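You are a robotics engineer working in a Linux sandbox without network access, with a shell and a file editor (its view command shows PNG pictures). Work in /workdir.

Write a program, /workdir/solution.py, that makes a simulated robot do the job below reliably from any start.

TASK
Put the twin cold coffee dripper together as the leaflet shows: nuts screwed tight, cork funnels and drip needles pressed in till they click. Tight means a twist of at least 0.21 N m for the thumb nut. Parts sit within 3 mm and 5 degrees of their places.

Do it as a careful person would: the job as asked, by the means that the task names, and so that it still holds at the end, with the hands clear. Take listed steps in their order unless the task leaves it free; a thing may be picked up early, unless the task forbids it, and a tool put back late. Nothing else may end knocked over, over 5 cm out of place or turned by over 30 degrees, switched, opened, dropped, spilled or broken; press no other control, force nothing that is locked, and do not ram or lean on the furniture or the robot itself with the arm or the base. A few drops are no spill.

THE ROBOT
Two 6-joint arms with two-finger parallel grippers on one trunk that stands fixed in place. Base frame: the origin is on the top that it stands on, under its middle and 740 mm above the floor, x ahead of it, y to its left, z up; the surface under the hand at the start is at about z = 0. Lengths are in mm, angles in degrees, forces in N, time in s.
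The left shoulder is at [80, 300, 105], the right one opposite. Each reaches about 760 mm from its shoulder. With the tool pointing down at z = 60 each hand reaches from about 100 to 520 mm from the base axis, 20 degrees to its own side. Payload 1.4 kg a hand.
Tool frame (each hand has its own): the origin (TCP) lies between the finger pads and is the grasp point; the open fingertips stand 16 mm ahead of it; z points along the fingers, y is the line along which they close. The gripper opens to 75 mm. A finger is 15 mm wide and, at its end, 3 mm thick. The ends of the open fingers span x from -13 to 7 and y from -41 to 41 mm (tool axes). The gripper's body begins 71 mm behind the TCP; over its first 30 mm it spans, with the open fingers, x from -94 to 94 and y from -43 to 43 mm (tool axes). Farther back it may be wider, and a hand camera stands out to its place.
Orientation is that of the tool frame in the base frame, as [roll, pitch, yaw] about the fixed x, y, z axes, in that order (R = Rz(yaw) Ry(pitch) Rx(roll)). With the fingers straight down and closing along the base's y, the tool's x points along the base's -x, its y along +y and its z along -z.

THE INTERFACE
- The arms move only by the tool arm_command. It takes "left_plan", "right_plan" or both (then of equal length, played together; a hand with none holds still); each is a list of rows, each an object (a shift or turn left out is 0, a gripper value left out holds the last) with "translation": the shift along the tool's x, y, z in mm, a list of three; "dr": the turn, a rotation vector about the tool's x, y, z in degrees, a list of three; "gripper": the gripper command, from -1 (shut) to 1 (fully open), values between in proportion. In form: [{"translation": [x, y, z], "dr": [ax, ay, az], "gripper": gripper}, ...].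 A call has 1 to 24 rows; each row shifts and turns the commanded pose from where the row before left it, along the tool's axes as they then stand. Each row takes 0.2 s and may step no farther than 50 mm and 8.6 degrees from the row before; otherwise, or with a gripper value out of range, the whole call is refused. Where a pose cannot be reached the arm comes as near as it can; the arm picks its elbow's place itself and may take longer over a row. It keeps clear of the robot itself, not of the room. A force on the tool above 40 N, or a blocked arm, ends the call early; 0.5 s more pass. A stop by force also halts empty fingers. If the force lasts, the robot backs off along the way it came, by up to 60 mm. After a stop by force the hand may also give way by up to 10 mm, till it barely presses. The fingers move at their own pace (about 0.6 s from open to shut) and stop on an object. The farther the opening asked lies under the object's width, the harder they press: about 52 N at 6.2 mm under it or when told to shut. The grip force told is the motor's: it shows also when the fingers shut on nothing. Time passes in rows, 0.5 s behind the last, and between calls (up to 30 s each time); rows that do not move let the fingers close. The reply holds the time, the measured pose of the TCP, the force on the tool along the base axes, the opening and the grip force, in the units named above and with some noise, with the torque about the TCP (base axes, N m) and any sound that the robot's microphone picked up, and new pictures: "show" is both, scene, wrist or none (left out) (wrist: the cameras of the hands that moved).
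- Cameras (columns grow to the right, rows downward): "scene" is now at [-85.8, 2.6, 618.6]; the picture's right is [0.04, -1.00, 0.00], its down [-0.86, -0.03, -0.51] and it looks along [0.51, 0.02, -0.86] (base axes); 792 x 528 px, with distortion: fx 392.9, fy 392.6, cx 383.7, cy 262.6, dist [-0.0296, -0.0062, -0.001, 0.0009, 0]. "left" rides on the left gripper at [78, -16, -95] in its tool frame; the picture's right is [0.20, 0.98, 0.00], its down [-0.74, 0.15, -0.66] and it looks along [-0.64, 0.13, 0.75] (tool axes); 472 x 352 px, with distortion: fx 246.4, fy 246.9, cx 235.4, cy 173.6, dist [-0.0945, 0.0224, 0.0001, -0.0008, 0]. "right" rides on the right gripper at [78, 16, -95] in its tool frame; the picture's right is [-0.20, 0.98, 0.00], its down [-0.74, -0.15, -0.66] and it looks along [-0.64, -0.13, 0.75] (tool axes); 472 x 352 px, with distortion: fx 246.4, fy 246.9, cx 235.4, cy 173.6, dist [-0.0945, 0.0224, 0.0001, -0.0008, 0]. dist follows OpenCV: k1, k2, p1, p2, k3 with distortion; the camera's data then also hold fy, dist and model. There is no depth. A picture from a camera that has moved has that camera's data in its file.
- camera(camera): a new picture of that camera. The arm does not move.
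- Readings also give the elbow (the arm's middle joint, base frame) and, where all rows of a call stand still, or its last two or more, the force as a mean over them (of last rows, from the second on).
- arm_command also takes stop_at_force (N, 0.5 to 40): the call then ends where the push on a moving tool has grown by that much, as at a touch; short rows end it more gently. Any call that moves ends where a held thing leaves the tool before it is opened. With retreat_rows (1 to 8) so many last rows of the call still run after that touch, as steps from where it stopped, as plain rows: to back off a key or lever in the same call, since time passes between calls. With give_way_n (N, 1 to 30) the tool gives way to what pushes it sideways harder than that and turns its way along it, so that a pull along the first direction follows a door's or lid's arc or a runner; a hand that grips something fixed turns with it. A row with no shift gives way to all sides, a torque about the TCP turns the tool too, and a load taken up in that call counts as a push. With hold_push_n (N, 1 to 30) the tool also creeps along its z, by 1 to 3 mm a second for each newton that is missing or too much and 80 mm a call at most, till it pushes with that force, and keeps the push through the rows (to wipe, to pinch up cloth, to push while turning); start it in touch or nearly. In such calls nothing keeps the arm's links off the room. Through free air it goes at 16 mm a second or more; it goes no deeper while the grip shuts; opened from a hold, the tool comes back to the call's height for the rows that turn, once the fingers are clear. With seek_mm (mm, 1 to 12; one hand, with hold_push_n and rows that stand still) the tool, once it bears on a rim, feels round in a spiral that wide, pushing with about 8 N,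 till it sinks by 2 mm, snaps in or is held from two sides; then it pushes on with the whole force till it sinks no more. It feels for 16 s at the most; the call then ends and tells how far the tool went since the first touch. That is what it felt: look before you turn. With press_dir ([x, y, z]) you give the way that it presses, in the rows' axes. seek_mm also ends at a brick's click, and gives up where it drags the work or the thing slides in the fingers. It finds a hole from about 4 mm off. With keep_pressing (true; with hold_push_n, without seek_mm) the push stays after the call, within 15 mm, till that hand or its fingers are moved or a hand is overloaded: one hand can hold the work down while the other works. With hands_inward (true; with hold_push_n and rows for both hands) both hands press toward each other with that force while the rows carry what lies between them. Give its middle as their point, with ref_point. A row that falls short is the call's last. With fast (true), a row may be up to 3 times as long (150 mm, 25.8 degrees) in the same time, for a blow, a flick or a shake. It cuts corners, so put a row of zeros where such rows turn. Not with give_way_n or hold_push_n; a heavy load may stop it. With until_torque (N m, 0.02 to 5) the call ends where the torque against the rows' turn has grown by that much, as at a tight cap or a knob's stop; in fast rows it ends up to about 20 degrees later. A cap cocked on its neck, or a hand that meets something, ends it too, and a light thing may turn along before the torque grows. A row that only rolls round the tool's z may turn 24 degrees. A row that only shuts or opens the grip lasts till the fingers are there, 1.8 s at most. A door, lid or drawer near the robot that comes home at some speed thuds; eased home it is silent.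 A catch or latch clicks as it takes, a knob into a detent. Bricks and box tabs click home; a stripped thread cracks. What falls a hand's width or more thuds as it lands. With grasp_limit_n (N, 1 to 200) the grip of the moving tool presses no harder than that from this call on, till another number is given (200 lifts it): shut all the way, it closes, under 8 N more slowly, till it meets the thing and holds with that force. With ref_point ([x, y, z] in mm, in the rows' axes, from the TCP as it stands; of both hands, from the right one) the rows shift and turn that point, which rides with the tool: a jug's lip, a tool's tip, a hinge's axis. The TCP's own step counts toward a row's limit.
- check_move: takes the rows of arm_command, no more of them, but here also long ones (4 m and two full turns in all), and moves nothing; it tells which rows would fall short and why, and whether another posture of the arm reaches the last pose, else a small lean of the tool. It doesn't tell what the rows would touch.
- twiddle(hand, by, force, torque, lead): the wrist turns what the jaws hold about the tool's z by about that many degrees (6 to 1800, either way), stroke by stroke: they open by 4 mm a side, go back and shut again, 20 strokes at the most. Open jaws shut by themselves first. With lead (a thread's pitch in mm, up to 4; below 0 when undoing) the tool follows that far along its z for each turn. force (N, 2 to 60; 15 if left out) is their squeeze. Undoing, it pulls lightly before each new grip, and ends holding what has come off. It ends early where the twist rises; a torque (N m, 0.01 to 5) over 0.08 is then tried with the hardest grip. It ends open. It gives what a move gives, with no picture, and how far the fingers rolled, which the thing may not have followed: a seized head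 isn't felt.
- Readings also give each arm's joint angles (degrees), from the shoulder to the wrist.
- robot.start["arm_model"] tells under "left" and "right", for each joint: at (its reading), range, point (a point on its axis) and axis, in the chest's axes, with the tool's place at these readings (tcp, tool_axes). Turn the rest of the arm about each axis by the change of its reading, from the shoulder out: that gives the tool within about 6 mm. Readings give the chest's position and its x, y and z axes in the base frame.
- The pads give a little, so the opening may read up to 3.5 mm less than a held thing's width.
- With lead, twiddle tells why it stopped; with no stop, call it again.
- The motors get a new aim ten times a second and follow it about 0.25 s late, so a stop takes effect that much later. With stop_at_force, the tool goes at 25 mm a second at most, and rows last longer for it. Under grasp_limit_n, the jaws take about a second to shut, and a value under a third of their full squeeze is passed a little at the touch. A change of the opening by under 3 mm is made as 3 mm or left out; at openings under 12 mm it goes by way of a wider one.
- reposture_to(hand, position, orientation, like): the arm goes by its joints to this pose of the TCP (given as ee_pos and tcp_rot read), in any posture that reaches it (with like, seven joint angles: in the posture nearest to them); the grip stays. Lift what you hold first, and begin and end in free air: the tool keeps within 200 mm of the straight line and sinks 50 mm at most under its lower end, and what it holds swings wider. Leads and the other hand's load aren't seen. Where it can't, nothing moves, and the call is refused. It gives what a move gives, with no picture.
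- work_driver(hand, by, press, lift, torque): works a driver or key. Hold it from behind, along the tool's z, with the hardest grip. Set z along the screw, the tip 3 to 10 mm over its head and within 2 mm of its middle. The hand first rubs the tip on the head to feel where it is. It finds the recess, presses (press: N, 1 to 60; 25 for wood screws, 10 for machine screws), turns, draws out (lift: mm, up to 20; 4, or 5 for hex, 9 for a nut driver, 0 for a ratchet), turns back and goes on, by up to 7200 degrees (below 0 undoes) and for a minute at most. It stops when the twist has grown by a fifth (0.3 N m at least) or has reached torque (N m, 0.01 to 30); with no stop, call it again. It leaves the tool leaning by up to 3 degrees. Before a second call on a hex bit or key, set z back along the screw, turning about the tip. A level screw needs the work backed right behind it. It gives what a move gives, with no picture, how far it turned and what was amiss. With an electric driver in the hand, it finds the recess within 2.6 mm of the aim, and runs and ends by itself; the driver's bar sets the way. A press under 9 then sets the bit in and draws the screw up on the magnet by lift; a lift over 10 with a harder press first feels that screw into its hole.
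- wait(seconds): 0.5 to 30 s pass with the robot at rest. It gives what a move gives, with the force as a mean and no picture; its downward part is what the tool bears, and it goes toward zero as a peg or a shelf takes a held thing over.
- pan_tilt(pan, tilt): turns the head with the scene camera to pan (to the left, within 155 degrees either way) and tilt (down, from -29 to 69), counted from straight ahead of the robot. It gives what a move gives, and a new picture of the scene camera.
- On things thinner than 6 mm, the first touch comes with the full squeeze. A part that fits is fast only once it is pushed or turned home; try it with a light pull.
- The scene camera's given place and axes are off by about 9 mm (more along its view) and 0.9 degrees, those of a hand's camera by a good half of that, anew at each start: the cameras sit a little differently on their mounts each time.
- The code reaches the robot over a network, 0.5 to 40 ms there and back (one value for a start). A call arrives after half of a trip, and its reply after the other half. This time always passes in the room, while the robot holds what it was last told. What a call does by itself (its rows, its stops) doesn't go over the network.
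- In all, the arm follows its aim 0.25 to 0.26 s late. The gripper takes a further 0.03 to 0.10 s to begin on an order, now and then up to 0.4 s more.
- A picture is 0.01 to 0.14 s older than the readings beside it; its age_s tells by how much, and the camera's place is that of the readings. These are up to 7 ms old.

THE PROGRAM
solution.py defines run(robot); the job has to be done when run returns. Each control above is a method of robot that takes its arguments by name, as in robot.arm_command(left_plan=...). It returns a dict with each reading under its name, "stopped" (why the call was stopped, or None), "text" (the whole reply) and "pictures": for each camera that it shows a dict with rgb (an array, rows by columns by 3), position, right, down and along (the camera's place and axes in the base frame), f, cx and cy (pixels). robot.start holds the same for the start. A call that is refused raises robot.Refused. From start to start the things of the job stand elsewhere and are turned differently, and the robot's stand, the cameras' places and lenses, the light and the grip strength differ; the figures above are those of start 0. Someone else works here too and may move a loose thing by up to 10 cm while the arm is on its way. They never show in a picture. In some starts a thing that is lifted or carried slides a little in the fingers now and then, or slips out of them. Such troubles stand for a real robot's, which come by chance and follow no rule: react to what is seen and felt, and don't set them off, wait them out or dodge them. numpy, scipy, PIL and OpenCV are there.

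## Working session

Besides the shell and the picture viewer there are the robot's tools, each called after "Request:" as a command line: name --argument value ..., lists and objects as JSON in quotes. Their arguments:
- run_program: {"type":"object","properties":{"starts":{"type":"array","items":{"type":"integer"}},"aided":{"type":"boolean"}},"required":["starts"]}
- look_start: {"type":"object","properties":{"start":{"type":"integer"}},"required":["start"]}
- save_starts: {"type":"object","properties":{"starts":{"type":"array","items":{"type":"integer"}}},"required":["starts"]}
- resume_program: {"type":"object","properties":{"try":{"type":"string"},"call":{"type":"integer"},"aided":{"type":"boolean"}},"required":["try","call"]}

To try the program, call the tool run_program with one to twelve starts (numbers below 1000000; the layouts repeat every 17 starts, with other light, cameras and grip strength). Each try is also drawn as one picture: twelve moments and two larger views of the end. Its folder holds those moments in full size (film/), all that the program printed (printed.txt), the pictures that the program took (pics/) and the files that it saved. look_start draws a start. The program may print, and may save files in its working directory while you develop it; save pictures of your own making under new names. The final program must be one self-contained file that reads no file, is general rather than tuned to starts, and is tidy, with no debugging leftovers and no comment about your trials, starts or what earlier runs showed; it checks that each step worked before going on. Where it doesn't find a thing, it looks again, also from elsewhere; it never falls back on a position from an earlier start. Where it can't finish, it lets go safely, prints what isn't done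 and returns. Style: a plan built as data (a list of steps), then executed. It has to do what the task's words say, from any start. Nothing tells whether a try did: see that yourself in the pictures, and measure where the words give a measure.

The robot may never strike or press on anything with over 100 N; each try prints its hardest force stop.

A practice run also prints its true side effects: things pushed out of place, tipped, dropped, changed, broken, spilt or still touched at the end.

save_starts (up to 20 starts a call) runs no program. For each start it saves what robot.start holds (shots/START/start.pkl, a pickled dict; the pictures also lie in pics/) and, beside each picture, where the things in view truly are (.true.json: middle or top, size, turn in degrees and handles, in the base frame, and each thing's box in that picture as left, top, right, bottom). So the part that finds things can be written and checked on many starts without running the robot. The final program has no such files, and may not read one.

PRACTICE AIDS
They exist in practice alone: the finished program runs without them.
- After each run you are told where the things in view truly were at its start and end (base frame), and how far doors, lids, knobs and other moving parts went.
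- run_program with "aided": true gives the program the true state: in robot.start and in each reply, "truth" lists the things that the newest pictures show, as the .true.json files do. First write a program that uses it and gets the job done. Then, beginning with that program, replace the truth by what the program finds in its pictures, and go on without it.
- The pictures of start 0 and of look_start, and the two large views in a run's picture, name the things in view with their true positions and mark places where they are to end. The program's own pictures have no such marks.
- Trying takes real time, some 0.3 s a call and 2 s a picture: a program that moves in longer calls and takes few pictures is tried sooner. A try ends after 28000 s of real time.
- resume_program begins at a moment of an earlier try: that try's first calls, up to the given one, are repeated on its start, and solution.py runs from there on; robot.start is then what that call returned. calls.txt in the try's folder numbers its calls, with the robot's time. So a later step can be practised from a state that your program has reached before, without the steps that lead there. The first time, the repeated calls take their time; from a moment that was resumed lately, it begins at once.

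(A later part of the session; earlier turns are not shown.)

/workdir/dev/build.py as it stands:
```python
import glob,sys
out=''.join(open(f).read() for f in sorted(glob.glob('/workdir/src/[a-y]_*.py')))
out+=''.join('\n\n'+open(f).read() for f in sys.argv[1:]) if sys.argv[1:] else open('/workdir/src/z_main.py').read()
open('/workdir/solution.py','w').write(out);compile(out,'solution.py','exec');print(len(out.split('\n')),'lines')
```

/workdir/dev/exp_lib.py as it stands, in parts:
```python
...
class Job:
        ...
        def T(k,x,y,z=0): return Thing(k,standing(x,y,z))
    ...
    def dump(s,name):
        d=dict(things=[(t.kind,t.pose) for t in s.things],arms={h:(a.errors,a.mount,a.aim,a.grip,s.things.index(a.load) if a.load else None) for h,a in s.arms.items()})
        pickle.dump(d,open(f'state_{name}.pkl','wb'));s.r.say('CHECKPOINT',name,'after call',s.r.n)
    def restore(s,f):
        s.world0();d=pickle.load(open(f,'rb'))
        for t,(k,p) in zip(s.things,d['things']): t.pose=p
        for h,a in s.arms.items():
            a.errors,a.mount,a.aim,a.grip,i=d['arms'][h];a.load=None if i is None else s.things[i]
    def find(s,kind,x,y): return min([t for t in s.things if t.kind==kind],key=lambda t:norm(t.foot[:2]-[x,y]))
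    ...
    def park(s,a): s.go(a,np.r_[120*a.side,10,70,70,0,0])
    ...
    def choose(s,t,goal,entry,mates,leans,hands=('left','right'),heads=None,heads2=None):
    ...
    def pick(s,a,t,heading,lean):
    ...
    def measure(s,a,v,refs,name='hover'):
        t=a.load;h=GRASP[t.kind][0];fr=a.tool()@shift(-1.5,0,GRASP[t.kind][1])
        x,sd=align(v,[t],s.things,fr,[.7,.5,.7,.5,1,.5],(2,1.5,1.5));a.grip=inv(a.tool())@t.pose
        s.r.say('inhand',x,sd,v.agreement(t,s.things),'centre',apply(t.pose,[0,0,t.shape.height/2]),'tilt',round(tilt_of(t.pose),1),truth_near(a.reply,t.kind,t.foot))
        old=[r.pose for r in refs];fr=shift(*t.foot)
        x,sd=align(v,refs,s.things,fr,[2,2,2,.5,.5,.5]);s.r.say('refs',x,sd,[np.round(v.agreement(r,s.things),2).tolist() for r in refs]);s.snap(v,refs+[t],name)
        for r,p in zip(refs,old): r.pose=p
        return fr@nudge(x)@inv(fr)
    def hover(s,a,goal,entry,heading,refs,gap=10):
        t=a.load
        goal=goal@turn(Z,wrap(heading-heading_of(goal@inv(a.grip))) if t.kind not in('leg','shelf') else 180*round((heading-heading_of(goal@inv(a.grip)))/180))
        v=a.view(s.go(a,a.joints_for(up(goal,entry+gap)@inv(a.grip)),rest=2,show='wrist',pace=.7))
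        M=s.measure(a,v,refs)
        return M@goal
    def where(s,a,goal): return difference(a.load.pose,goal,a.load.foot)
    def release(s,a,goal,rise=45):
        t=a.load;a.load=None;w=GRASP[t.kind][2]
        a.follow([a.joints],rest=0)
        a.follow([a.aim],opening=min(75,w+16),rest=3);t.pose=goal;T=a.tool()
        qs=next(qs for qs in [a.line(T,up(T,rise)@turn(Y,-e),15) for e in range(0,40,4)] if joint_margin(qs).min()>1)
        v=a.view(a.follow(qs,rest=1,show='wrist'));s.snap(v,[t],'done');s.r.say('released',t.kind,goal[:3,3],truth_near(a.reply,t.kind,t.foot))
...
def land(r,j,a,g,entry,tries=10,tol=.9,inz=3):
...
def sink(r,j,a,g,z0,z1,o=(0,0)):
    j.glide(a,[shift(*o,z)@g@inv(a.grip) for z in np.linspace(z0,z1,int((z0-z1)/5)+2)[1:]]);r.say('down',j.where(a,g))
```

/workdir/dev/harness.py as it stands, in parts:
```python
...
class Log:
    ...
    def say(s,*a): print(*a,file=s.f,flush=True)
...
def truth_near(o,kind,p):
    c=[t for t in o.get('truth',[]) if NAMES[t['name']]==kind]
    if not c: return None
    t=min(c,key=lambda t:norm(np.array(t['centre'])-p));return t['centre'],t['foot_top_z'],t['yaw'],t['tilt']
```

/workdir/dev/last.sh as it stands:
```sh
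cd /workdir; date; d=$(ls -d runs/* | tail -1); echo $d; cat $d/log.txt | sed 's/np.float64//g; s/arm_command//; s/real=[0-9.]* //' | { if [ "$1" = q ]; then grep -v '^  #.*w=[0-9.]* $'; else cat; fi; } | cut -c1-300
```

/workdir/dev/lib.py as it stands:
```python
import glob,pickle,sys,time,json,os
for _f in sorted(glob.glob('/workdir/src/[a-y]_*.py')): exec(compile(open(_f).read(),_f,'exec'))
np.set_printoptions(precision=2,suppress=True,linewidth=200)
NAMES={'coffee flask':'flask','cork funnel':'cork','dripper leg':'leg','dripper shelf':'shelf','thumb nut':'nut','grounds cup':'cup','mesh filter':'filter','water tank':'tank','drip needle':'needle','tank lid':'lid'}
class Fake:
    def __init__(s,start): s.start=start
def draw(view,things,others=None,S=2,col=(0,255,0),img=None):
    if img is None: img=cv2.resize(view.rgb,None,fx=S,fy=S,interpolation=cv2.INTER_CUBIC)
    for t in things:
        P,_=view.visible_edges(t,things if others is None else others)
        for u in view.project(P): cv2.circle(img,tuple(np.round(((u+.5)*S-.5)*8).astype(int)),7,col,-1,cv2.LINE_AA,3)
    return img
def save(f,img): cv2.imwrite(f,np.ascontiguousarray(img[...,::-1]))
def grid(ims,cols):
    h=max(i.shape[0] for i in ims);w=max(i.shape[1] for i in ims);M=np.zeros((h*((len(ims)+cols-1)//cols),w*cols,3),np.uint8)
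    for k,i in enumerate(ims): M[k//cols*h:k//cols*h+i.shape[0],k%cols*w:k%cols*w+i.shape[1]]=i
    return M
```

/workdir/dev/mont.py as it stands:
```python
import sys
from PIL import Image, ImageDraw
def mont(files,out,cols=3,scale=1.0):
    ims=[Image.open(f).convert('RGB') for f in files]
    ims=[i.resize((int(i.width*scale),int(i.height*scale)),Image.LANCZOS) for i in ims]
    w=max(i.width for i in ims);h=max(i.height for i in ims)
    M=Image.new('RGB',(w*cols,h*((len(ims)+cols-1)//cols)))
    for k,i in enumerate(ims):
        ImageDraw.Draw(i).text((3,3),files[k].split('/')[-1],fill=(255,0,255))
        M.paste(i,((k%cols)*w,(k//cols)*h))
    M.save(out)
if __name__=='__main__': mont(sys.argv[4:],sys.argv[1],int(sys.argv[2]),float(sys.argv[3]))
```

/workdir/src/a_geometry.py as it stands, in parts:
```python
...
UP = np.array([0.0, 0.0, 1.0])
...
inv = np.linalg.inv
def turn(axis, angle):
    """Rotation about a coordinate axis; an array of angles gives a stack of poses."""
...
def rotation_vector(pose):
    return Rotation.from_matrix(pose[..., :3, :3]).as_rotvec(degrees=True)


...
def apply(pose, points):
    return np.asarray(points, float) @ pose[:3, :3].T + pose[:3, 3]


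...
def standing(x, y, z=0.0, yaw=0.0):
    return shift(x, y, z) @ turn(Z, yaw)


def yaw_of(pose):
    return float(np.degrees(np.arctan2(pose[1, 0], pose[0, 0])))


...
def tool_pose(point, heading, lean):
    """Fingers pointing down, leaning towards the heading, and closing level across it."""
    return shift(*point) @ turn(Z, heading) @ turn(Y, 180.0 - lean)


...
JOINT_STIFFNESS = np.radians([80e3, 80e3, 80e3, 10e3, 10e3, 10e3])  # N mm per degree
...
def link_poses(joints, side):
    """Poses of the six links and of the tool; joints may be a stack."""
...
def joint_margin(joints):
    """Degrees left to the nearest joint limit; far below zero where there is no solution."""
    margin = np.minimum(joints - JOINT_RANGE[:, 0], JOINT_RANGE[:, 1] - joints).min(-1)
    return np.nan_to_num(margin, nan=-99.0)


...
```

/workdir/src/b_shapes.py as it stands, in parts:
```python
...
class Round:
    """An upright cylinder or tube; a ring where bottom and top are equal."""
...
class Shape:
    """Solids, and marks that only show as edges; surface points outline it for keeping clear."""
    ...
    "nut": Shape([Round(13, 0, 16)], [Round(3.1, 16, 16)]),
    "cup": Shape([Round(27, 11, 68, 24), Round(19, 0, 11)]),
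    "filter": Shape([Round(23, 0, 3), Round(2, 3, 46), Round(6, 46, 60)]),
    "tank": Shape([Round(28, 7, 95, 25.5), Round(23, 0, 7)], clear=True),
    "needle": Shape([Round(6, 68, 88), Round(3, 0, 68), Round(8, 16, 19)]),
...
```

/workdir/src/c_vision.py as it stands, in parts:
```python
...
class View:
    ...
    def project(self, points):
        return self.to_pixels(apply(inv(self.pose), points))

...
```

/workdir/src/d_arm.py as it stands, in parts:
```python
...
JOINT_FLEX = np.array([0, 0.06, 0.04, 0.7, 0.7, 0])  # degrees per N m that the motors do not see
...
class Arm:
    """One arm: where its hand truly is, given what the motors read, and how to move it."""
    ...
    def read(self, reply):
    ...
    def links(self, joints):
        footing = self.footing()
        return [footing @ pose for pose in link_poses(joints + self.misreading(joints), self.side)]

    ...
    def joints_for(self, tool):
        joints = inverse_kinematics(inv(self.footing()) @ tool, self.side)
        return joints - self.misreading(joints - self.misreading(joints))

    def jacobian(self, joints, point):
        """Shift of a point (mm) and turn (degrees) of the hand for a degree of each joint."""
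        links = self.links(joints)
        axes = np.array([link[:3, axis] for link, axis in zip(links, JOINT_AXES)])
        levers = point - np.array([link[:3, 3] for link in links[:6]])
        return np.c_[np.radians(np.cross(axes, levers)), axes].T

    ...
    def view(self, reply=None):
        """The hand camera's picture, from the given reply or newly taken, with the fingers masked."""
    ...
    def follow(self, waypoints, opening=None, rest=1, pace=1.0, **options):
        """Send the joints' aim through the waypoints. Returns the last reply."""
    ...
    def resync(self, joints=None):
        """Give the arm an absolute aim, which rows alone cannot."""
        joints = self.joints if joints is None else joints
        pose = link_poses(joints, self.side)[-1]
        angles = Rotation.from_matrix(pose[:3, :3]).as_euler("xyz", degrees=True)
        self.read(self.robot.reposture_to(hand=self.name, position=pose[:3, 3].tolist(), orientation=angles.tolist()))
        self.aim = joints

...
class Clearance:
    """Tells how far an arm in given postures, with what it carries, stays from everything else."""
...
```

```bash
cd /workdir && sh dev/last.sh q
```

```text
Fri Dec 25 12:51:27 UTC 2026
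runs/024_start0
released nut [370.  85. 136.] ([362.0, 85.0, 145.0], [136.0, 155.0], -66.0, 4)
  #6 camera left t=None rows=0 F=None M=None w=None {'taken': ''}
[([362.0, 85.0, 145.0], [136.0, 155.0], -66.0, 4), ([366.0, 85.0, 82.0], [8.0, 155.0], -90.0, 4), ([363.0, -31.0, 133.0], [126.0, 140.0], -89.0, 4)]
choice ((56.008418102055956), 'left', 30, [((29.12282891795436), (80.0), (14.5), array([16.3, 16.3, 16.3])), ((32.8855891841016), (-40.0), (21.1), array([30.7, 39.8, 47.2]))])
route 2 0.0
look cup [ 0.59  0.64 -0.08 -0.   -0.    0.  ] [0.08 0.28 0.25 0.   0.   0.  ] (0.7230046948356808, 213) [398.59 277.64  -0.08] ([398.0, 277.0, 34.0], [0.0, 68.0], -13.0, 0)
settle [[1.6, -2.5, 5.4], [0.3, -0.4, -0.3]] rot [ 0.23 -0.11  0.02] bias [ 0.18  0.3   0.63 -0.44 -0.2  -0.11]
gripped 53.3 52.3
route 4 0.2
inhand [ 0.04  0.08  0.09  0.02 -0.22 -0.01] [0.21 0.13 0.25 0.31 0.18 0.45] (0.5522388059701493, 201) centre [368.14  21.67 178.76] tilt 0.6 ([370.0, 21.0, 178.0], [144.0, 213.0], -133.0, 1)
refs [-0.61 -0.01  0.57  0.27  0.08 -0.24] [0.33 0.16 0.39 0.14 0.19 0.14] [[0.73, 52.0], [0.22, 381.0], [0.0, 10.0], [0.27, 64.0]]
CHECKPOINT cuphover after call 14
  aim [0.24 0.64 1.66] [0.19 0.21 0.4 ]
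peck 0 [0. 0.] [-0.59  0.63  1.28  0.61  1.    0.3 ]
down [-0.39  0.15 -6.2   0.48  0.84  0.3 ]
released cup [370.  20. 125.] ([371.0, 19.0, 152.0], [118.0, 186.0], -133.0, 0)
CHECKPOINT cup after call 20
choice ((52.02094054025069), 'left', 35, [((31.087578419950887), (40.0), (26.4), array([34.3, 34.3, 34.3])), ((28.433362120299808), (-40.0), (13.2), array([ 3.8, 22.8, 54.4]))])
route 2 0.1
look filter [-0.13  1.2  -0.43  0.    0.   -0.  ] [0.28 0.3  0.39 0.   0.   0.  ] (0.8873239436619719, 142) [230.87 336.2   -0.43] ([231.0, 335.0, 30.0], [0.0, 60.0], 12.0, 0)
settle [[2.9, 0.9, 3.2], [-0.2, 0.2, -1.0]] rot [ 0.06 -0.07  0.27] bias [-0.39 -0.52  0.71  0.01 -0.27 -0.44]
gripped 10.5 52.3
route 3 0.1
inhand [-0.4  -0.03 -0.22 -0.12  0.11  0.08] [0.23 0.19 0.4  0.35 0.36 0.43] (0.7904191616766467, 167) centre [367.3   22.38 230.9 ] tilt 0.9 ([369.0, 22.0, 232.0], [202.0, 262.0], -68.0, 0)
refs [-1.77  0.31  0.14  0.38  0.26 -0.03] [0.35 0.22 0.47 0.13 0.23 0.13] [[0.77, 213.0], [0.49, 111.0]]
CHECKPOINT filterhover after call 26
  aim [ 0.76  0.51 -4.22] [0.55 0.68 0.36]
  aim [ 0.5 -0.4 -1.8] [0.13 0.27 0.  ]
peck 0 [0. 0.] [-0.13 -0.73 48.65  0.11  0.12  0.06]
down [ 0.34 -0.06  8.56  0.01 -0.01  0.06]
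down [ 1.05 -0.35  2.01 -0.31 -0.4   0.06]
down [ 1.31 -0.23  1.99 -0.62 -0.78  0.06]
released filter [370.  20. 138.] ([370.0, 20.0, 170.0], [140.0, 200.0], -68.0, 0)
CHECKPOINT filter after call 35
choice ((55.638392944294196), 'left', 35, [((30.250718249068747), (50.0), (32.3), array([18., 18., 18.])), ((32.88767469522545), (-40.0), (8.9), array([41.5, 53.4, 60. ]))])
route 2 0.0
look tank [ 0.04  1.    0.3   0.    0.   -0.  ] [0.18 0.28 0.21 0.   0.   0.  ] (0.7487179487179487, 195) [506.04 276.     0.3 ] ([506.0, 275.0, 48.0], [0.0, 95.0], -175.0, 0)
settle [[2.9, -2.8, 7.3], [0.5, -1.6, -2.1], [0.5, 1.2, -2.0]] rot [-0.07 -0.04 -0.06] bias [ 0.32 -0.1   1.01 -0.38 -0.19 -0.09]
gripped 55.4 51.9
route 4 0.1
inhand [-0.66 -0.   -0.12 -0.03  0.54  0.02] [0.15 0.13 0.13 0.32 0.12 0.42] (0.8394495412844036, 218) centre [368.28  22.32 257.47] tilt 1.4 ([370.0, 20.0, 258.0], [210.0, 306.0], 95.0, 1)
refs [-0.97  1.48  0.38  0.45  0.83  0.29] [0.39 0.24 0.56 0.14 0.24 0.15] [[0.78, 176.0], [0.48, 96.0]]
CHECKPOINT tankhover after call 43
  aim [-1.77  1.47 -6.  ] [ 1.15  0.95 -0.09]
  aim [ 0.06  0.2  -3.36] [ 0.4   0.54 -0.12]
  aim [ 0.95 -0.43 -0.44] [-0.03  0.01 -0.12]
  aim [-1.32 -0.23 -1.41] [0.13 0.37 0.03]
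  aim [ 0.42 -0.2  -0.49] [-0.12 -0.07  0.18]
peck 0 [0. 0.] [-0.11 -1.03  2.73 -0.19 -0.16  0.08]
down [ 0.63 -0.41 -1.96 -0.2  -0.17  0.18]
released tank [370.  20. 186.] ([370.0, 20.0, 226.0], [179.0, 274.0], 95.0, 0)
CHECKPOINT tank after call 53
  #54 camera right t=None rows=0 F=None M=None w=None {'taken': ''}
```

```bash
cd /workdir
ls runs/024_start0/*.png; python3 dev/mont.py /tmp/m.png 2 0.9 runs/024_start0/v03_hover.png runs/024_start0/v06_hover.png runs/024_start0/v09_hover.png runs/024_start0/v10_done.png
```

```text
runs/024_start0/film.png
runs/024_start0/v01_done.png
runs/024_start0/v02_look.png
runs/024_start0/v03_hover.png
runs/024_start0/v04_done.png
runs/024_start0/v05_look.png
runs/024_start0/v06_hover.png
runs/024_start0/v07_done.png
runs/024_start0/v08_look.png
runs/024_start0/v09_hover.png
runs/024_start0/v10_done.png
```

View /tmp/m.png

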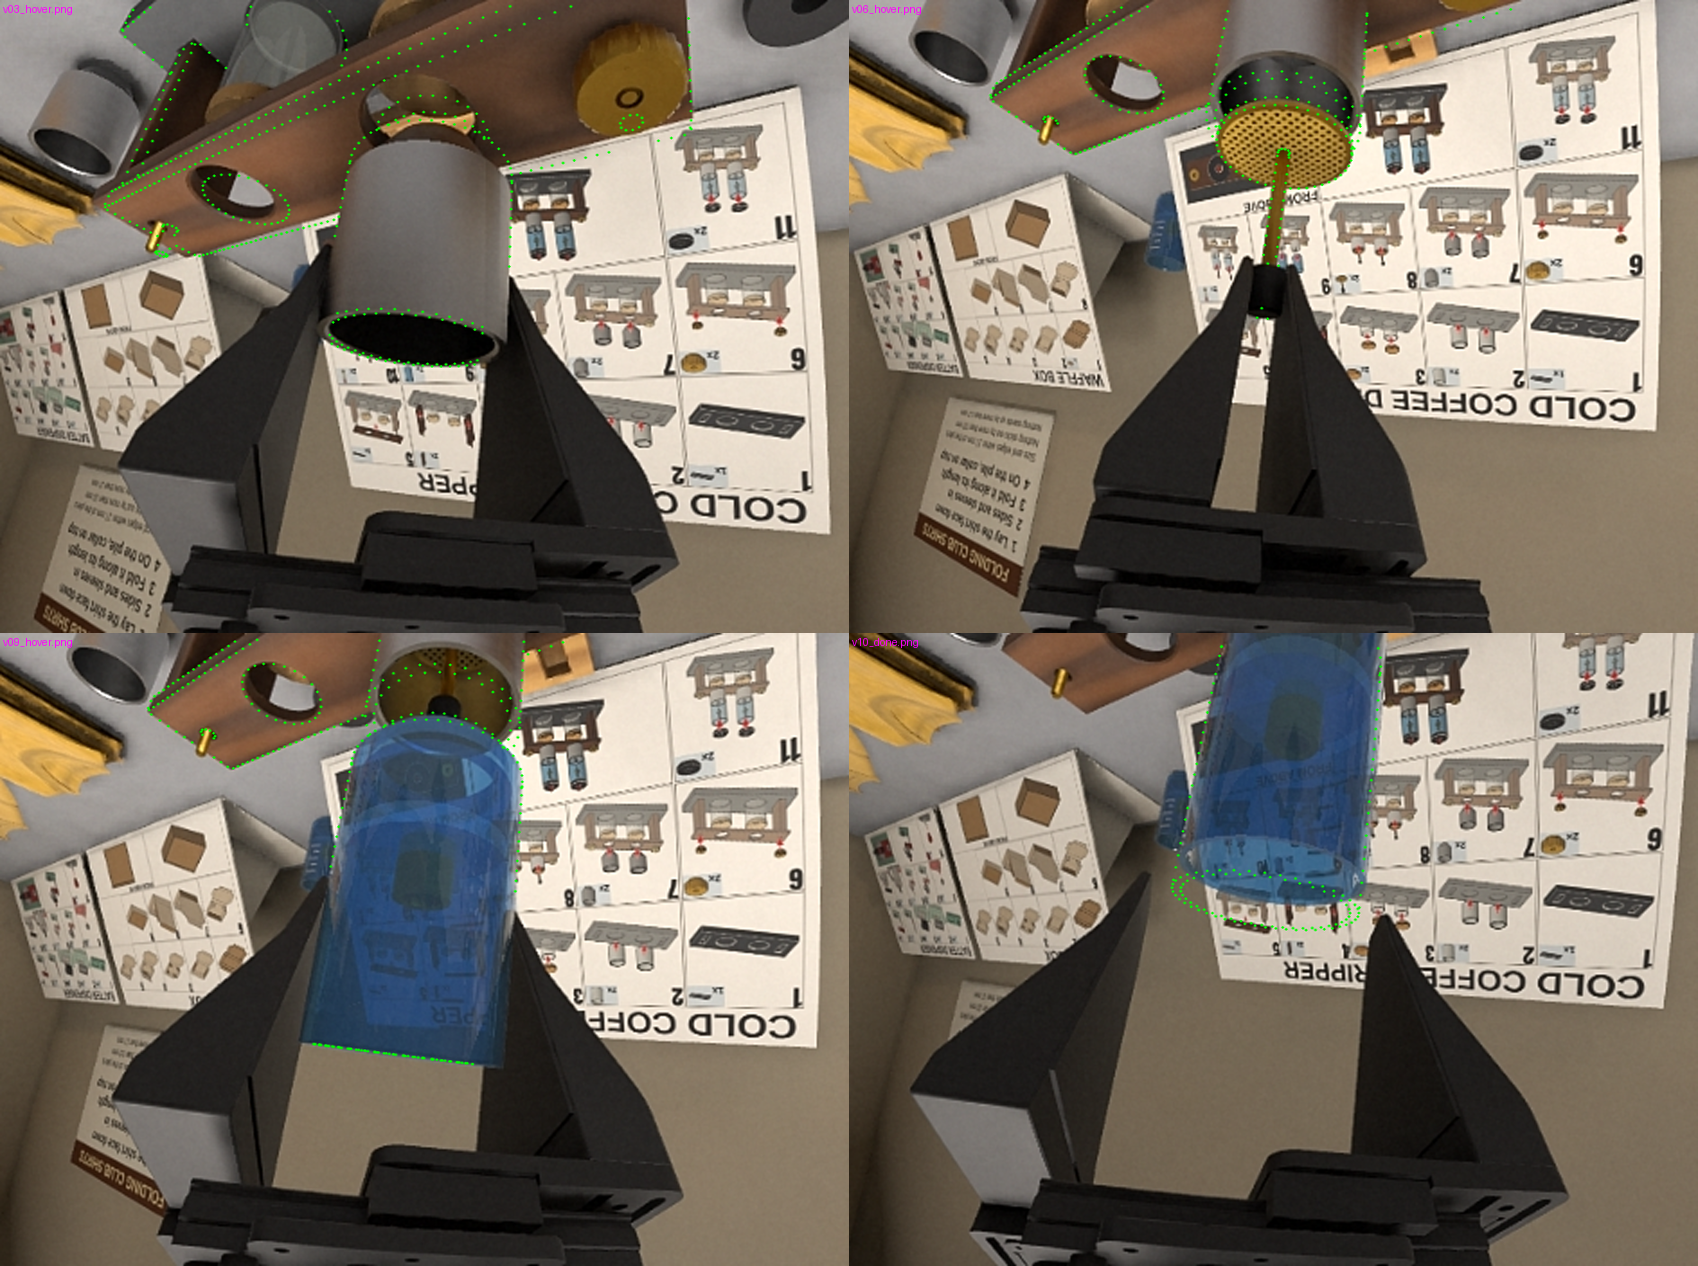

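```bash
cd /workdir && cat > /tmp/a.py <<'E'
exec(open('dev/lib.py').read())
L=pickle.load(open('runs/024_start0/log.pkl','rb'))
ims=[]
def show(idx,state,kind,rings,crop,S=4):
    d=pickle.load(open(f'runs/024_start0/state_{state}.pkl','rb'))
    a=Arm(Fake(L[idx][2]),'left');a.errors,a.mount,_,grip,i=d['arms']['left']
    v=a.view(L[idx][2]);pose=d['things'][i][1] if kind is None else kind
    g=np.clip((v.rgb/255.)**.6*300,0,255).astype(np.uint8)
    img=cv2.resize(g,None,fx=S,fy=S,interpolation=cv2.INTER_CUBIC)
    for r,z in rings:
        an=np.linspace(0,2*np.pi,24)
        for u in v.project(apply(pose,np.c_[r*np.cos(an),r*np.sin(an),0*an+z])): cv2.circle(img,tuple(np.round((u+.5)*S-.5).astype(int)),1,(255,0,0),-1)
    x0,y0,x1,y1=crop;ims.append(img[y0*S:y1*S,x0*S:x1*S])
show(43,'tankhover',None,[(8,26),(8,44),(25.5,24),(23,0),(28,7)],(150,20,320,250))
show(14,'cuphover',None,[(19,0),(27,18),(19,18)],(150,20,320,220))
print([i for i,l in enumerate(L) if l[2].get('pictures')])
show(7,'cuphover',standing(398.6,277.6),[(19,0),(27,18),(19,18)],(150,20,320,220))
save('/tmp/m.png',grid(ims,3))
E
python3 /tmp/a.py
```

```text
[0, 4, 6, 8, 14, 20, 21, 26, 35, 36, 43, 53, 54]Traceback (most recent call last):
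  File "/tmp/a.py", line 17, in <module>
    show(7,'cuphover',standing(398.6,277.6),[(19,0),(27,18),(19,18)],(150,20,320,220))
    ~~~~^^^^^^^^^^^^^^^^^^^^^^^^^^^^^^^^^^^^^^^^^^^^^^^^^^^^^^^^^^^^^^^^^^^^^^^^^^^^^^
  File "/tmp/a.py", line 7, in show
    v=a.view(L[idx][2]);pose=d['things'][i][1] if kind is None else kind
  File "/workdir/src/d_arm.py", line 120, in view
    view = View(reply["pictures"][self.name])
                ~~~~~~~~~~~~~~~~~^^^^^^^^^^^
KeyError: 'left'
```

View /tmp/m.png

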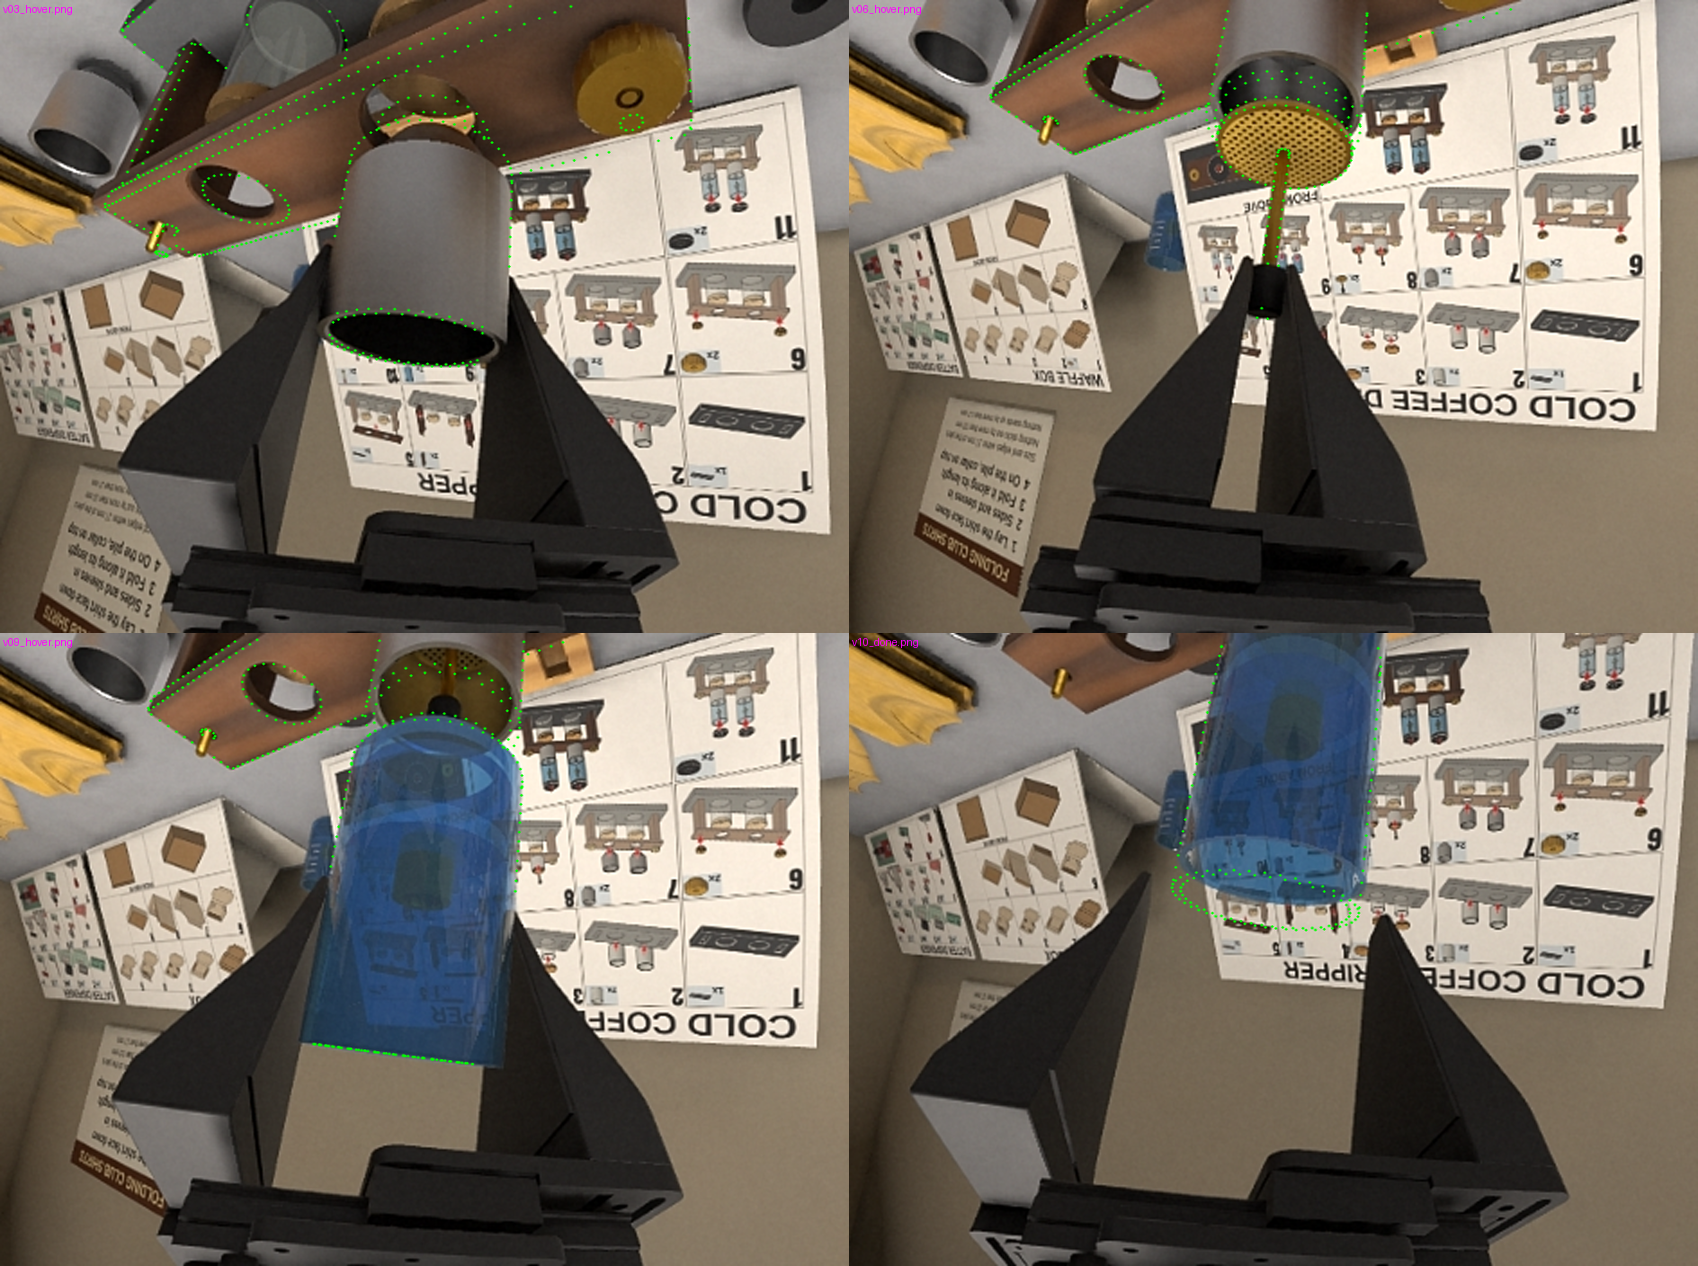

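```bash
cd /workdir && sed -i "s/^show(7,/show(8,/" /tmp/a.py && python3 /tmp/a.py
```

```text
[0, 4, 6, 8, 14, 20, 21, 26, 35, 36, 43, 53, 54]
```

View /tmp/m.png

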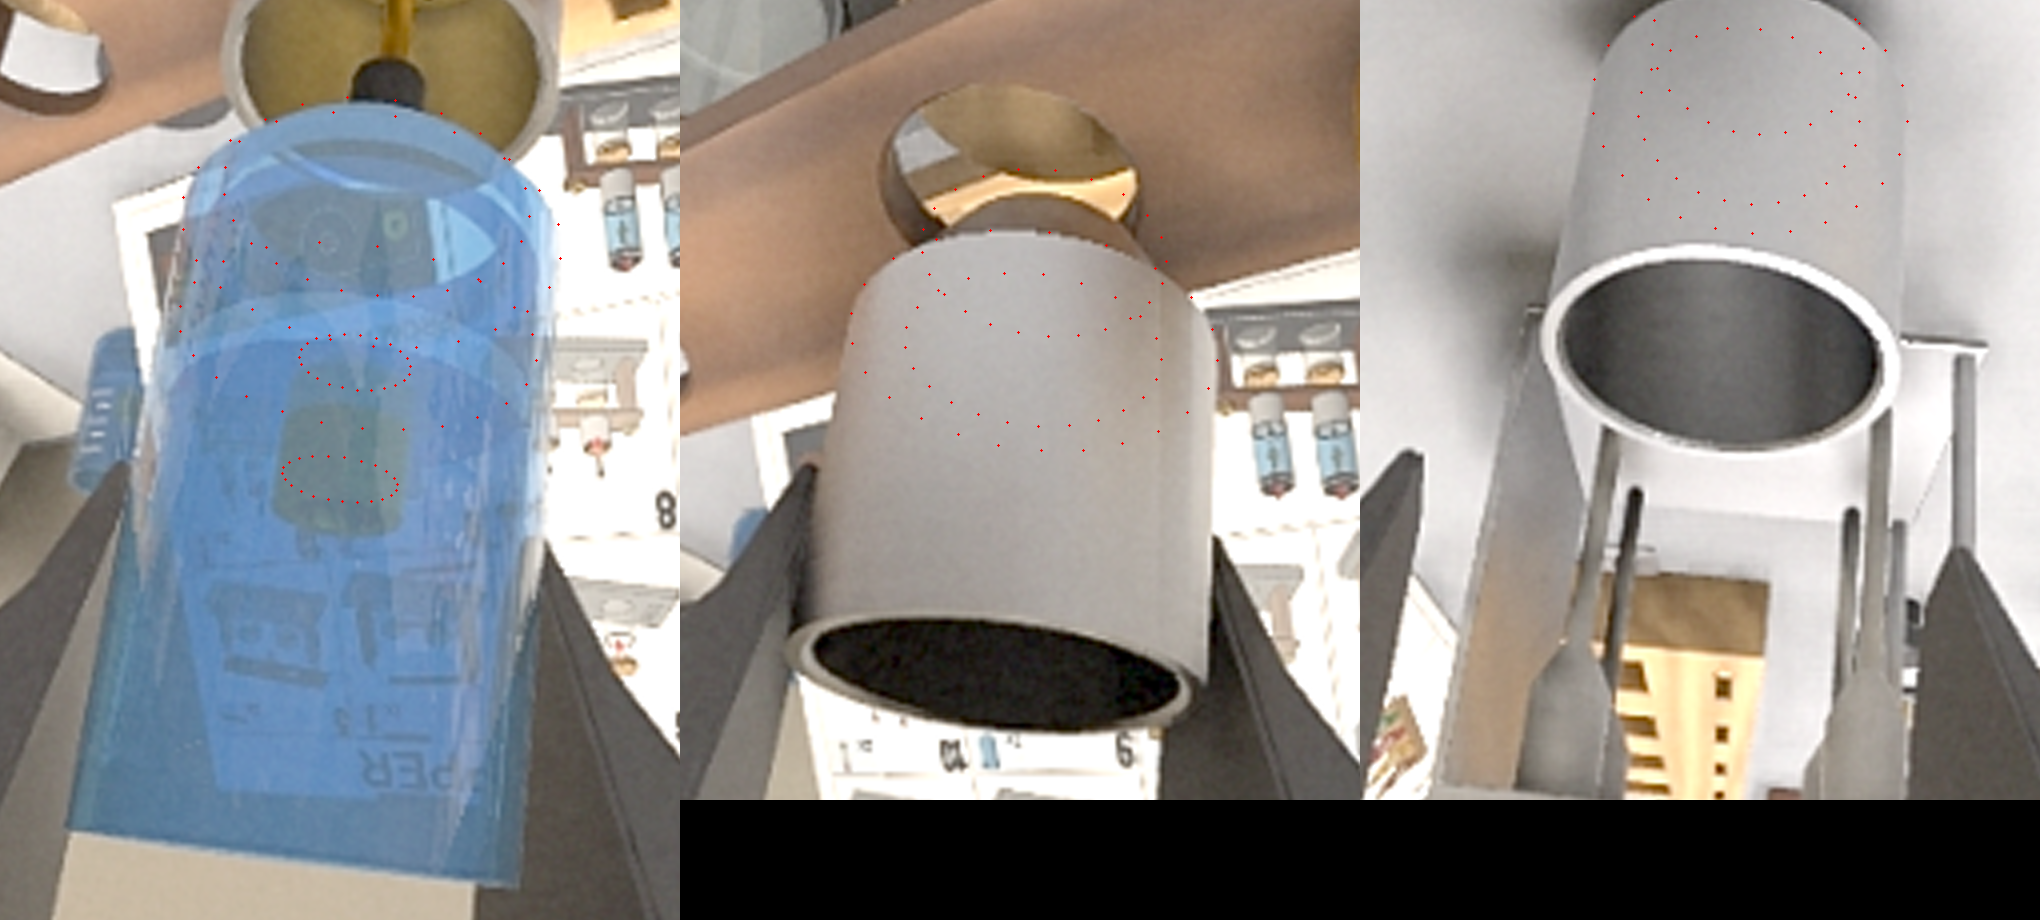

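```bash
cd /workdir && python3 - <<'E'
s=open('src/b_shapes.py').read()
s=s.replace('Shape([Round(27, 11, 68, 24), Round(19, 0, 11)])','Shape([Round(27, 18, 68, 24), Round(15, 0, 18)])').replace('Round(23, 0, 7)], clear','Round(22.5, 0, 7)], clear')
open('src/b_shapes.py','w').write(s)
E
cat >> dev/exp_lib.py <<'E'
def press2(r,j,a,goal,forces,h,show='none'):
    q0=a.joints.copy();p=apply(a.load.pose,[0,0,h]);tq=np.degrees(a.jacobian(q0,p)[:3].T@-UP)
    flex=JOINT_FLEX+np.r_[0,a.errors[12:],0]
    for F in forces:
        aim=q0+F*tq*(1/JOINT_STIFFNESS+flex/1000);r.say('margin',joint_margin(aim),aim-q0)
        if joint_margin(aim)<0: break
        o=a.follow([aim],rest=1,show=show);r.say('press',F,j.where(a,goal),o[a.name+'_contact_force'],[truth_near(o,k,p) for k in('needle','tank')])
        if 'heard' in o: break
    a.follow([q0-(q0-a.joints)*.3]);r.say('relaxed',j.where(a,goal))
E
cat > dev/e5.py <<'E'
def experiment(r,j):
    j.restore('/workdir/runs/024_start0/state_tank.pkl');L,R=j.arms['left'],j.arms['right']
    shelf=j.find('shelf',370,-30);cup=j.find('cup',370,20);tank=j.find('tank',370,20);cup.pose=standing(370,20,118);tank.pose=standing(370,20,179);j.find('filter',370,20).pose=standing(370,20,140)
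    j.park(L)
    t=j.find('needle',230,-217);goal=standing(370,20,211)
    a,lean,h1,h2=j.choose(t,goal,63,[],[52,56,60],['right'])
    j.pick(a,t,h1,lean);g=j.hover(a,goal,63,h2,[shelf,cup,tank]);j.dump('needlehover');a.bias=np.zeros(6)
    sink(r,j,a,g,70,26);v=a.view();g=j.measure(a,v,[shelf,cup,tank])@goal@turn(Z,yaw_of(g));j.dump('needlein')
    o=land(r,j,a,g,16);sink(r,j,a,g,11,0,o);j.dump('needledown');press2(r,j,a,g,(5,9,13,17,21,25),81,'wrist');j.dump('needlepressed')
    j.release(a,goal);j.dump('needle')
E
python3 dev/build.py dev/harness.py dev/exp_lib.py dev/e5.py
```

```text
933 lines
```

Request:
resume_program --try "024_start0" --call 391 --aided true

```text
start 0: the program ran to its end; ended at 641 s after 5 calls; force stops 0; side effects: none; picture: runs/025_start0/film.png
truly, at the start (base frame, mm): dripper shelf middle [245.0, -30.0, 17.0], turned -90.0 degrees; dripper leg middle [490.0, 20.0, 76.0], turned -90.0 degrees; coffee flask middle [113.0, -52.0, 36.0], turned -65.0 degrees; grounds cup middle [398.0, 277.0, 34.0], turned -13.0 degrees; mesh filter middle [231.0, 335.0, 30.0], turned 12.0 degrees; water tank middle [506.0, 275.0, 48.0], turned -175.0 degrees; tank lid middle [464.0, 172.0, 8.0], turned 104.0 degrees; dripper leg middle [490.0, -80.0, 76.0], turned -90.0 degrees; coffee flask middle [235.0, -333.0, 36.0], turned -85.0 degrees; grounds cup middle [339.0, -254.0, 34.0], turned -24.0 degrees; mesh filter middle [132.0, -232.0, 30.0], turned -8.0 degrees; water tank middle [653.0, -326.0, 48.0], turned -99.0 degrees; tank lid middle [477.0, -155.0, 8.0], turned -170.0 degrees; cork funnel middle [106.0, 101.0, 8.0], turned 166.0 degrees; thumb nut middle [200.0, 244.0, 8.0], turned -12.0 degrees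; drip needle middle [230.0, -217.0, 52.0], turned 90.0 degrees
truly, at the end (base frame, mm): dripper shelf middle [370.0, -31.0, 131.0], turned -89.0 degrees; dripper leg middle [370.0, 85.0, 80.0], turned -90.0 degrees; coffee flask middle [370.0, 19.0, 55.0], turned -95.0 degrees; grounds cup middle [370.0, 19.0, 152.0], turned -133.0 degrees; water tank middle [370.0, 20.0, 226.0], turned 95.0 degrees; tank lid middle [464.0, 172.0, 8.0], turned 104.0 degrees; dripper leg middle [370.0, -145.0, 80.0], turned -90.0 degrees; coffee flask middle [370.0, -81.0, 55.0], turned -26.0 degrees; grounds cup middle [339.0, -254.0, 34.0], turned -24.0 degrees; mesh filter middle [132.0, -232.0, 30.0], turned -8.0 degrees; water tank middle [653.0, -326.0, 48.0], turned -99.0 degrees; tank lid middle [477.0, -155.0, 8.0], turned -170.0 degrees; cork funnel middle [370.0, 19.0, 92.0], turned -165.0 degrees; thumb nut middle [370.0, 85.0, 144.0], turned -67.0 degrees; drip needle middle [230.0, -217.0, 52.0], turned 90.0 degrees; cork funnel middle [370.0, -81.0, 92.0], turned 58.0 degrees
CRASH
```

```bash
cd /workdir && sh dev/last.sh q
```

```text
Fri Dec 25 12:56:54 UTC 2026
runs/025_start0
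route 2 0.1
choice ((50.980880399718735), 'right', 52, [((30.81306116756558), (10.0), (22.6), array([14.7, 14.7, 14.7])), ((32.76781923215316), (40.0), (8.4), array([12.3, 45.4, 59.7]))])
route 3 0.4
look needle [ 0.29 -0.88 -0.14 -0.   -0.    0.  ] [1.33 0.13 0.48 0.   0.   0.  ] (0.8285714285714286, 70) [ 230.29 -217.88    7.86] ([230.0, -217.0, 52.0], [8.0, 96.0], 90.0, 0)
  #5  right t=640.5 rows=3 F=[-0.4, 1.6, 1.1] M=[-0.01, -0.03, -0.01] w=32.3 {'right hand out of reach, approached as far as the arm can': "row 1 (row 1: the arm would meet the robot's body; short by 13.0 mm and 0.0 degrees)"}
Traceback (most recent call last):
  File "solution.py", line 869, in run
    try: experiment(r,j)
         ~~~~~~~~~~^^^^^
  File "solution.py", line 929, in experiment
    j.pick(a,t,h1,lean);g=j.hover(a,goal,63,h2,[shelf,cup,tank]);j.dump('needlehover');a.bias=np.zeros(6)
    ~~~~~~^^^^^^^^^^^^^
  File "solution.py", line 840, in pick
    a.follow(a.line(H,up(T,1.5),15),rest=0)
    ~~~~~~~~^^^^^^^^^^^^^^^^^^^^^^^^^^^^^^^
  File "solution.py", line 618, in follow
    raise Trouble(f"the {self.name} arm was stopped: {reply['stopped'] or 'out of reach'}")
<run_path>.Trouble: the right arm was stopped: out of reach
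```

```bash
cd /workdir && cat > /tmp/a.py <<'E'
exec(open('dev/lib.py').read())
L=pickle.load(open('runs/025_start0/log.pkl','rb'))
o=L[5][2];print(o['text'])
a=Arm(Fake(o),'right');print(a.joints);Ls=a.links(a.joints)
for l in Ls: print(l[:3,3])
print((Ls[-1]@a.mount)[:3,3]); print(L[5][1])
E
python3 /tmp/a.py; ls runs/025_start0/film; python3 - <<'E'
import cv2,glob
f=sorted(glob.glob('/workdir/runs/025_start0/film/*'))[-1];im=cv2.imread(f);print(im.shape);cv2.imwrite('/tmp/m.png',cv2.resize(im,None,fx=1.6,fy=1.6))
E
```

```text
clock: 640.5
left_ee_pos: [-124.6, 626.6, 239.2]
left_tcp_rot: [-179.6, 30.5, -60.0]
left_contact_force: [0.2, 0.7, 0.1]
left_moment: [0.0, 0.0, 0.02]
left_grip_width: 72.5
left_gripper_force: 0.0
left_joint angles: [-119.5, 8.9, 0.0, 70.9, 69.8, 89.9, 0.4]
left_elbow: [30.2, 353.1, 366.0]
right_ee_pos: [220.4, -214.0, 142.4]
right_tcp_rot: [-175.1, 52.8, -162.2]
right_contact_force: [-0.4, 1.6, 1.1]
right_moment: [-0.01, -0.03, -0.01]
right_grip_width: 32.3
right_gripper_force: 0.1
right_joint angles: [50.3, -57.9, 0.0, 142.3, 49.7, 119.9, 22.0]
right_elbow: [-70.0, -456.9, 245.0]
right hand out of reach, approached as far as the arm can: row 1 (row 1: the arm would meet the robot's body; short by 13.0 mm and 0.0 degrees)
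right joints allow a turn about the tool's z of: [110.0, 0.0]
chest position: [-0.1, -0.0, 105.1]
chest axes: [[1.0, 0.0, 0.0], [0.0, 1.0, 0.0], [0.0, 0.0, 1.0]]
head pan, tilt: [2.0, 59.1]
[ 50.38 -57.93 142.29  49.69  29.95  22.07]
[  60. -300.    0.]
[  72.75 -284.59  105.1 ]
[ -70.04 -457.08  244.94]
[  81.8  -273.67  328.18]
[ 115.24 -233.27  275.97]
[ 115.24 -233.27  275.97]
[ 218.49 -215.81  139.49]
[  95.35 -230.13  135.41]
{'right_plan': [{'translation': [10.853214690166965, 0.448278402750077, 8.029383832608389], 'dr': [-0.0001332809784260235, -0.0021310609970115087, 8.84941608390854e-05]}, {'translation': [10.855692542577856, 0.4485320421969732, 8.030723506301165], 'dr': [-0.00010857544251766532, -0.002085988993341248, 5.1387702709944935e-05]}, {'translation': [10.858064448268664, 0.4490314406563698, 8.032384071667707], 'dr': [-8.661867500072196e-05, -0.002047469956757329, 1.8377873839660506e-05]}], 'show': 'none'}
00_531s.png
01_531s.png
02_561s.png
03_561s.png
04_561s.png
05_591s.png
06_591s.png
07_623s.png
08_623s.png
09_623s.png
10_641s.png
11_641s.png
(400, 640, 3)
```

View /tmp/m.png

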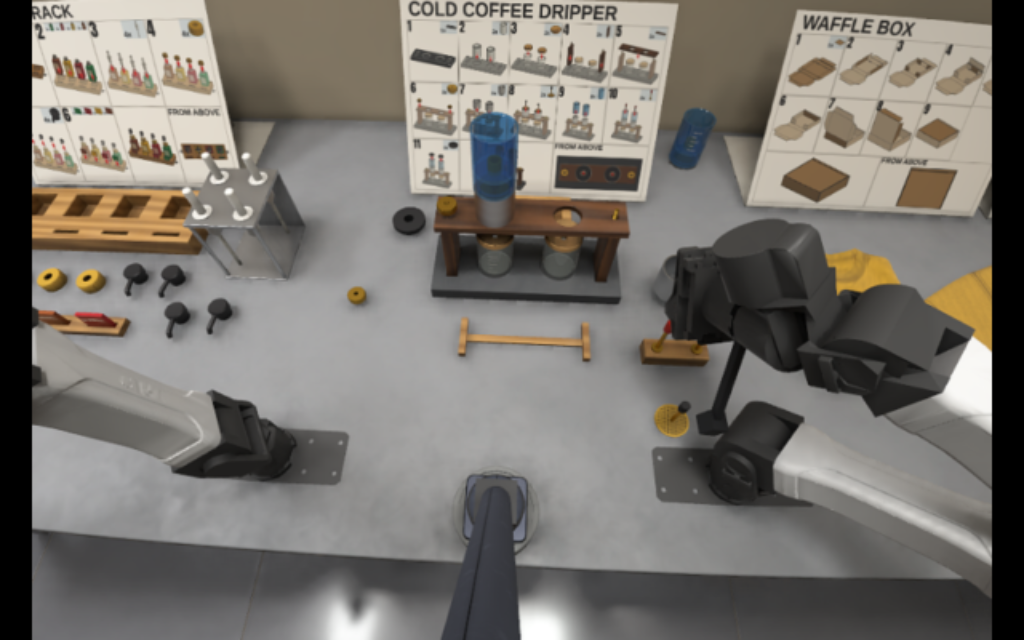

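```bash
cd /workdir
cat > dev/e6.py <<'E'
def experiment(r,j):
    a=j.arms['right'];rng=np.random.default_rng(1);out=[]
    a.resync(np.array([0,-10,80,80,0,0.]));q0=a.aim
    C=Clearance(a,[],50)
    n=0
    while n<260:
        P=np.array([tool_pose([rng.uniform(-50,300),rng.uniform(-520,30),rng.choice([rng.uniform(60,120),rng.uniform(60,380)])],rng.uniform(-180,180),rng.uniform(-10,70)) for i in range(400)])
        Q=a.joints_for(P);ok=joint_margin(Q)>2;Q=Q[ok];c=C(Q)
        for q in Q[(c<8)&(c>-25)]:
            mid=np.r_[q[0],q0[1:]];path=np.linspace(mid,q,60);c=C(path);k=np.argmax(c<45) if (c<45).any() else 0
            if k<3: continue
            qs=np.vstack([np.linspace(q0,mid,4)[1:],np.linspace(mid,path[k-1],5)[1:],np.linspace(path[k-1],q,18)[1:]])
            if C(np.linspace(q0,mid,10)).min()<40: continue
            T=link_poses(np.vstack([q0,qs]),-1)[-1];st=inv(T[:-1])@T[1:]
            rows=[dict(translation=s[:3,3].tolist(),dr=v.tolist()) for s,v in zip(st,rotation_vector(st))]
            try: o=r.r.check_move(right_plan=rows)
            except r.Refused as e: r.say('refused',e);continue
            out.append((qs,o['text']));n+=1
            if n<6: r.say({k:v for k,v in o.items() if k!='pictures'})
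    pickle.dump(out,open('probe.pkl','wb'))
E
python3 dev/build.py dev/harness.py dev/exp_lib.py dev/e6.py
```

```text
943 lines
```

Request:
run_program --starts '[0]'

```text
start 0: the program ran to its end; ended at 13 s after 265 calls; force stops 0; side effects: none; picture: runs/026_start0/film.png
truly, at the start (base frame, mm): dripper shelf middle [245.0, -30.0, 17.0], turned -90.0 degrees; dripper leg middle [490.0, 20.0, 76.0], turned -90.0 degrees; coffee flask middle [113.0, -52.0, 36.0], turned -65.0 degrees; grounds cup middle [398.0, 277.0, 34.0], turned -13.0 degrees; mesh filter middle [231.0, 335.0, 30.0], turned 12.0 degrees; water tank middle [506.0, 275.0, 48.0], turned -175.0 degrees; tank lid middle [464.0, 172.0, 8.0], turned 104.0 degrees; dripper leg middle [490.0, -80.0, 76.0], turned -90.0 degrees; coffee flask middle [235.0, -333.0, 36.0], turned -85.0 degrees; grounds cup middle [339.0, -254.0, 34.0], turned -24.0 degrees; mesh filter middle [132.0, -232.0, 30.0], turned -8.0 degrees; water tank middle [653.0, -326.0, 48.0], turned -99.0 degrees; tank lid middle [477.0, -155.0, 8.0], turned -170.0 degrees; cork funnel middle [106.0, 101.0, 8.0], turned 166.0 degrees; thumb nut middle [200.0, 244.0, 8.0], turned -12.0 degrees; drip needle middle [230.0, -217.0, 52.0], turned 90.0 degrees
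truly, at the end (base frame, mm): dripper shelf middle [245.0, -30.0, 17.0], turned -90.0 degrees; dripper leg middle [490.0, 20.0, 76.0], turned -90.0 degrees; coffee flask middle [113.0, -52.0, 36.0], turned -65.0 degrees; grounds cup middle [398.0, 277.0, 34.0], turned -13.0 degrees; mesh filter middle [231.0, 335.0, 30.0], turned 12.0 degrees; water tank middle [506.0, 275.0, 48.0], turned -175.0 degrees; tank lid middle [464.0, 172.0, 8.0], turned 104.0 degrees; dripper leg middle [490.0, -80.0, 76.0], turned -90.0 degrees; coffee flask middle [235.0, -333.0, 36.0], turned -85.0 degrees; grounds cup middle [339.0, -254.0, 34.0], turned -24.0 degrees; mesh filter middle [132.0, -232.0, 30.0], turned -8.0 degrees; water tank middle [653.0, -326.0, 48.0], turned -99.0 degrees; tank lid middle [477.0, -155.0, 8.0], turned -170.0 degrees; cork funnel middle [106.0, 101.0, 8.0], turned 166.0 degrees; thumb nut middle [200.0, 244.0, 8.0], turned -12.0 degrees; drip needle middle [230.0, -217.0, 52.0], turned 90.0 degrees
```

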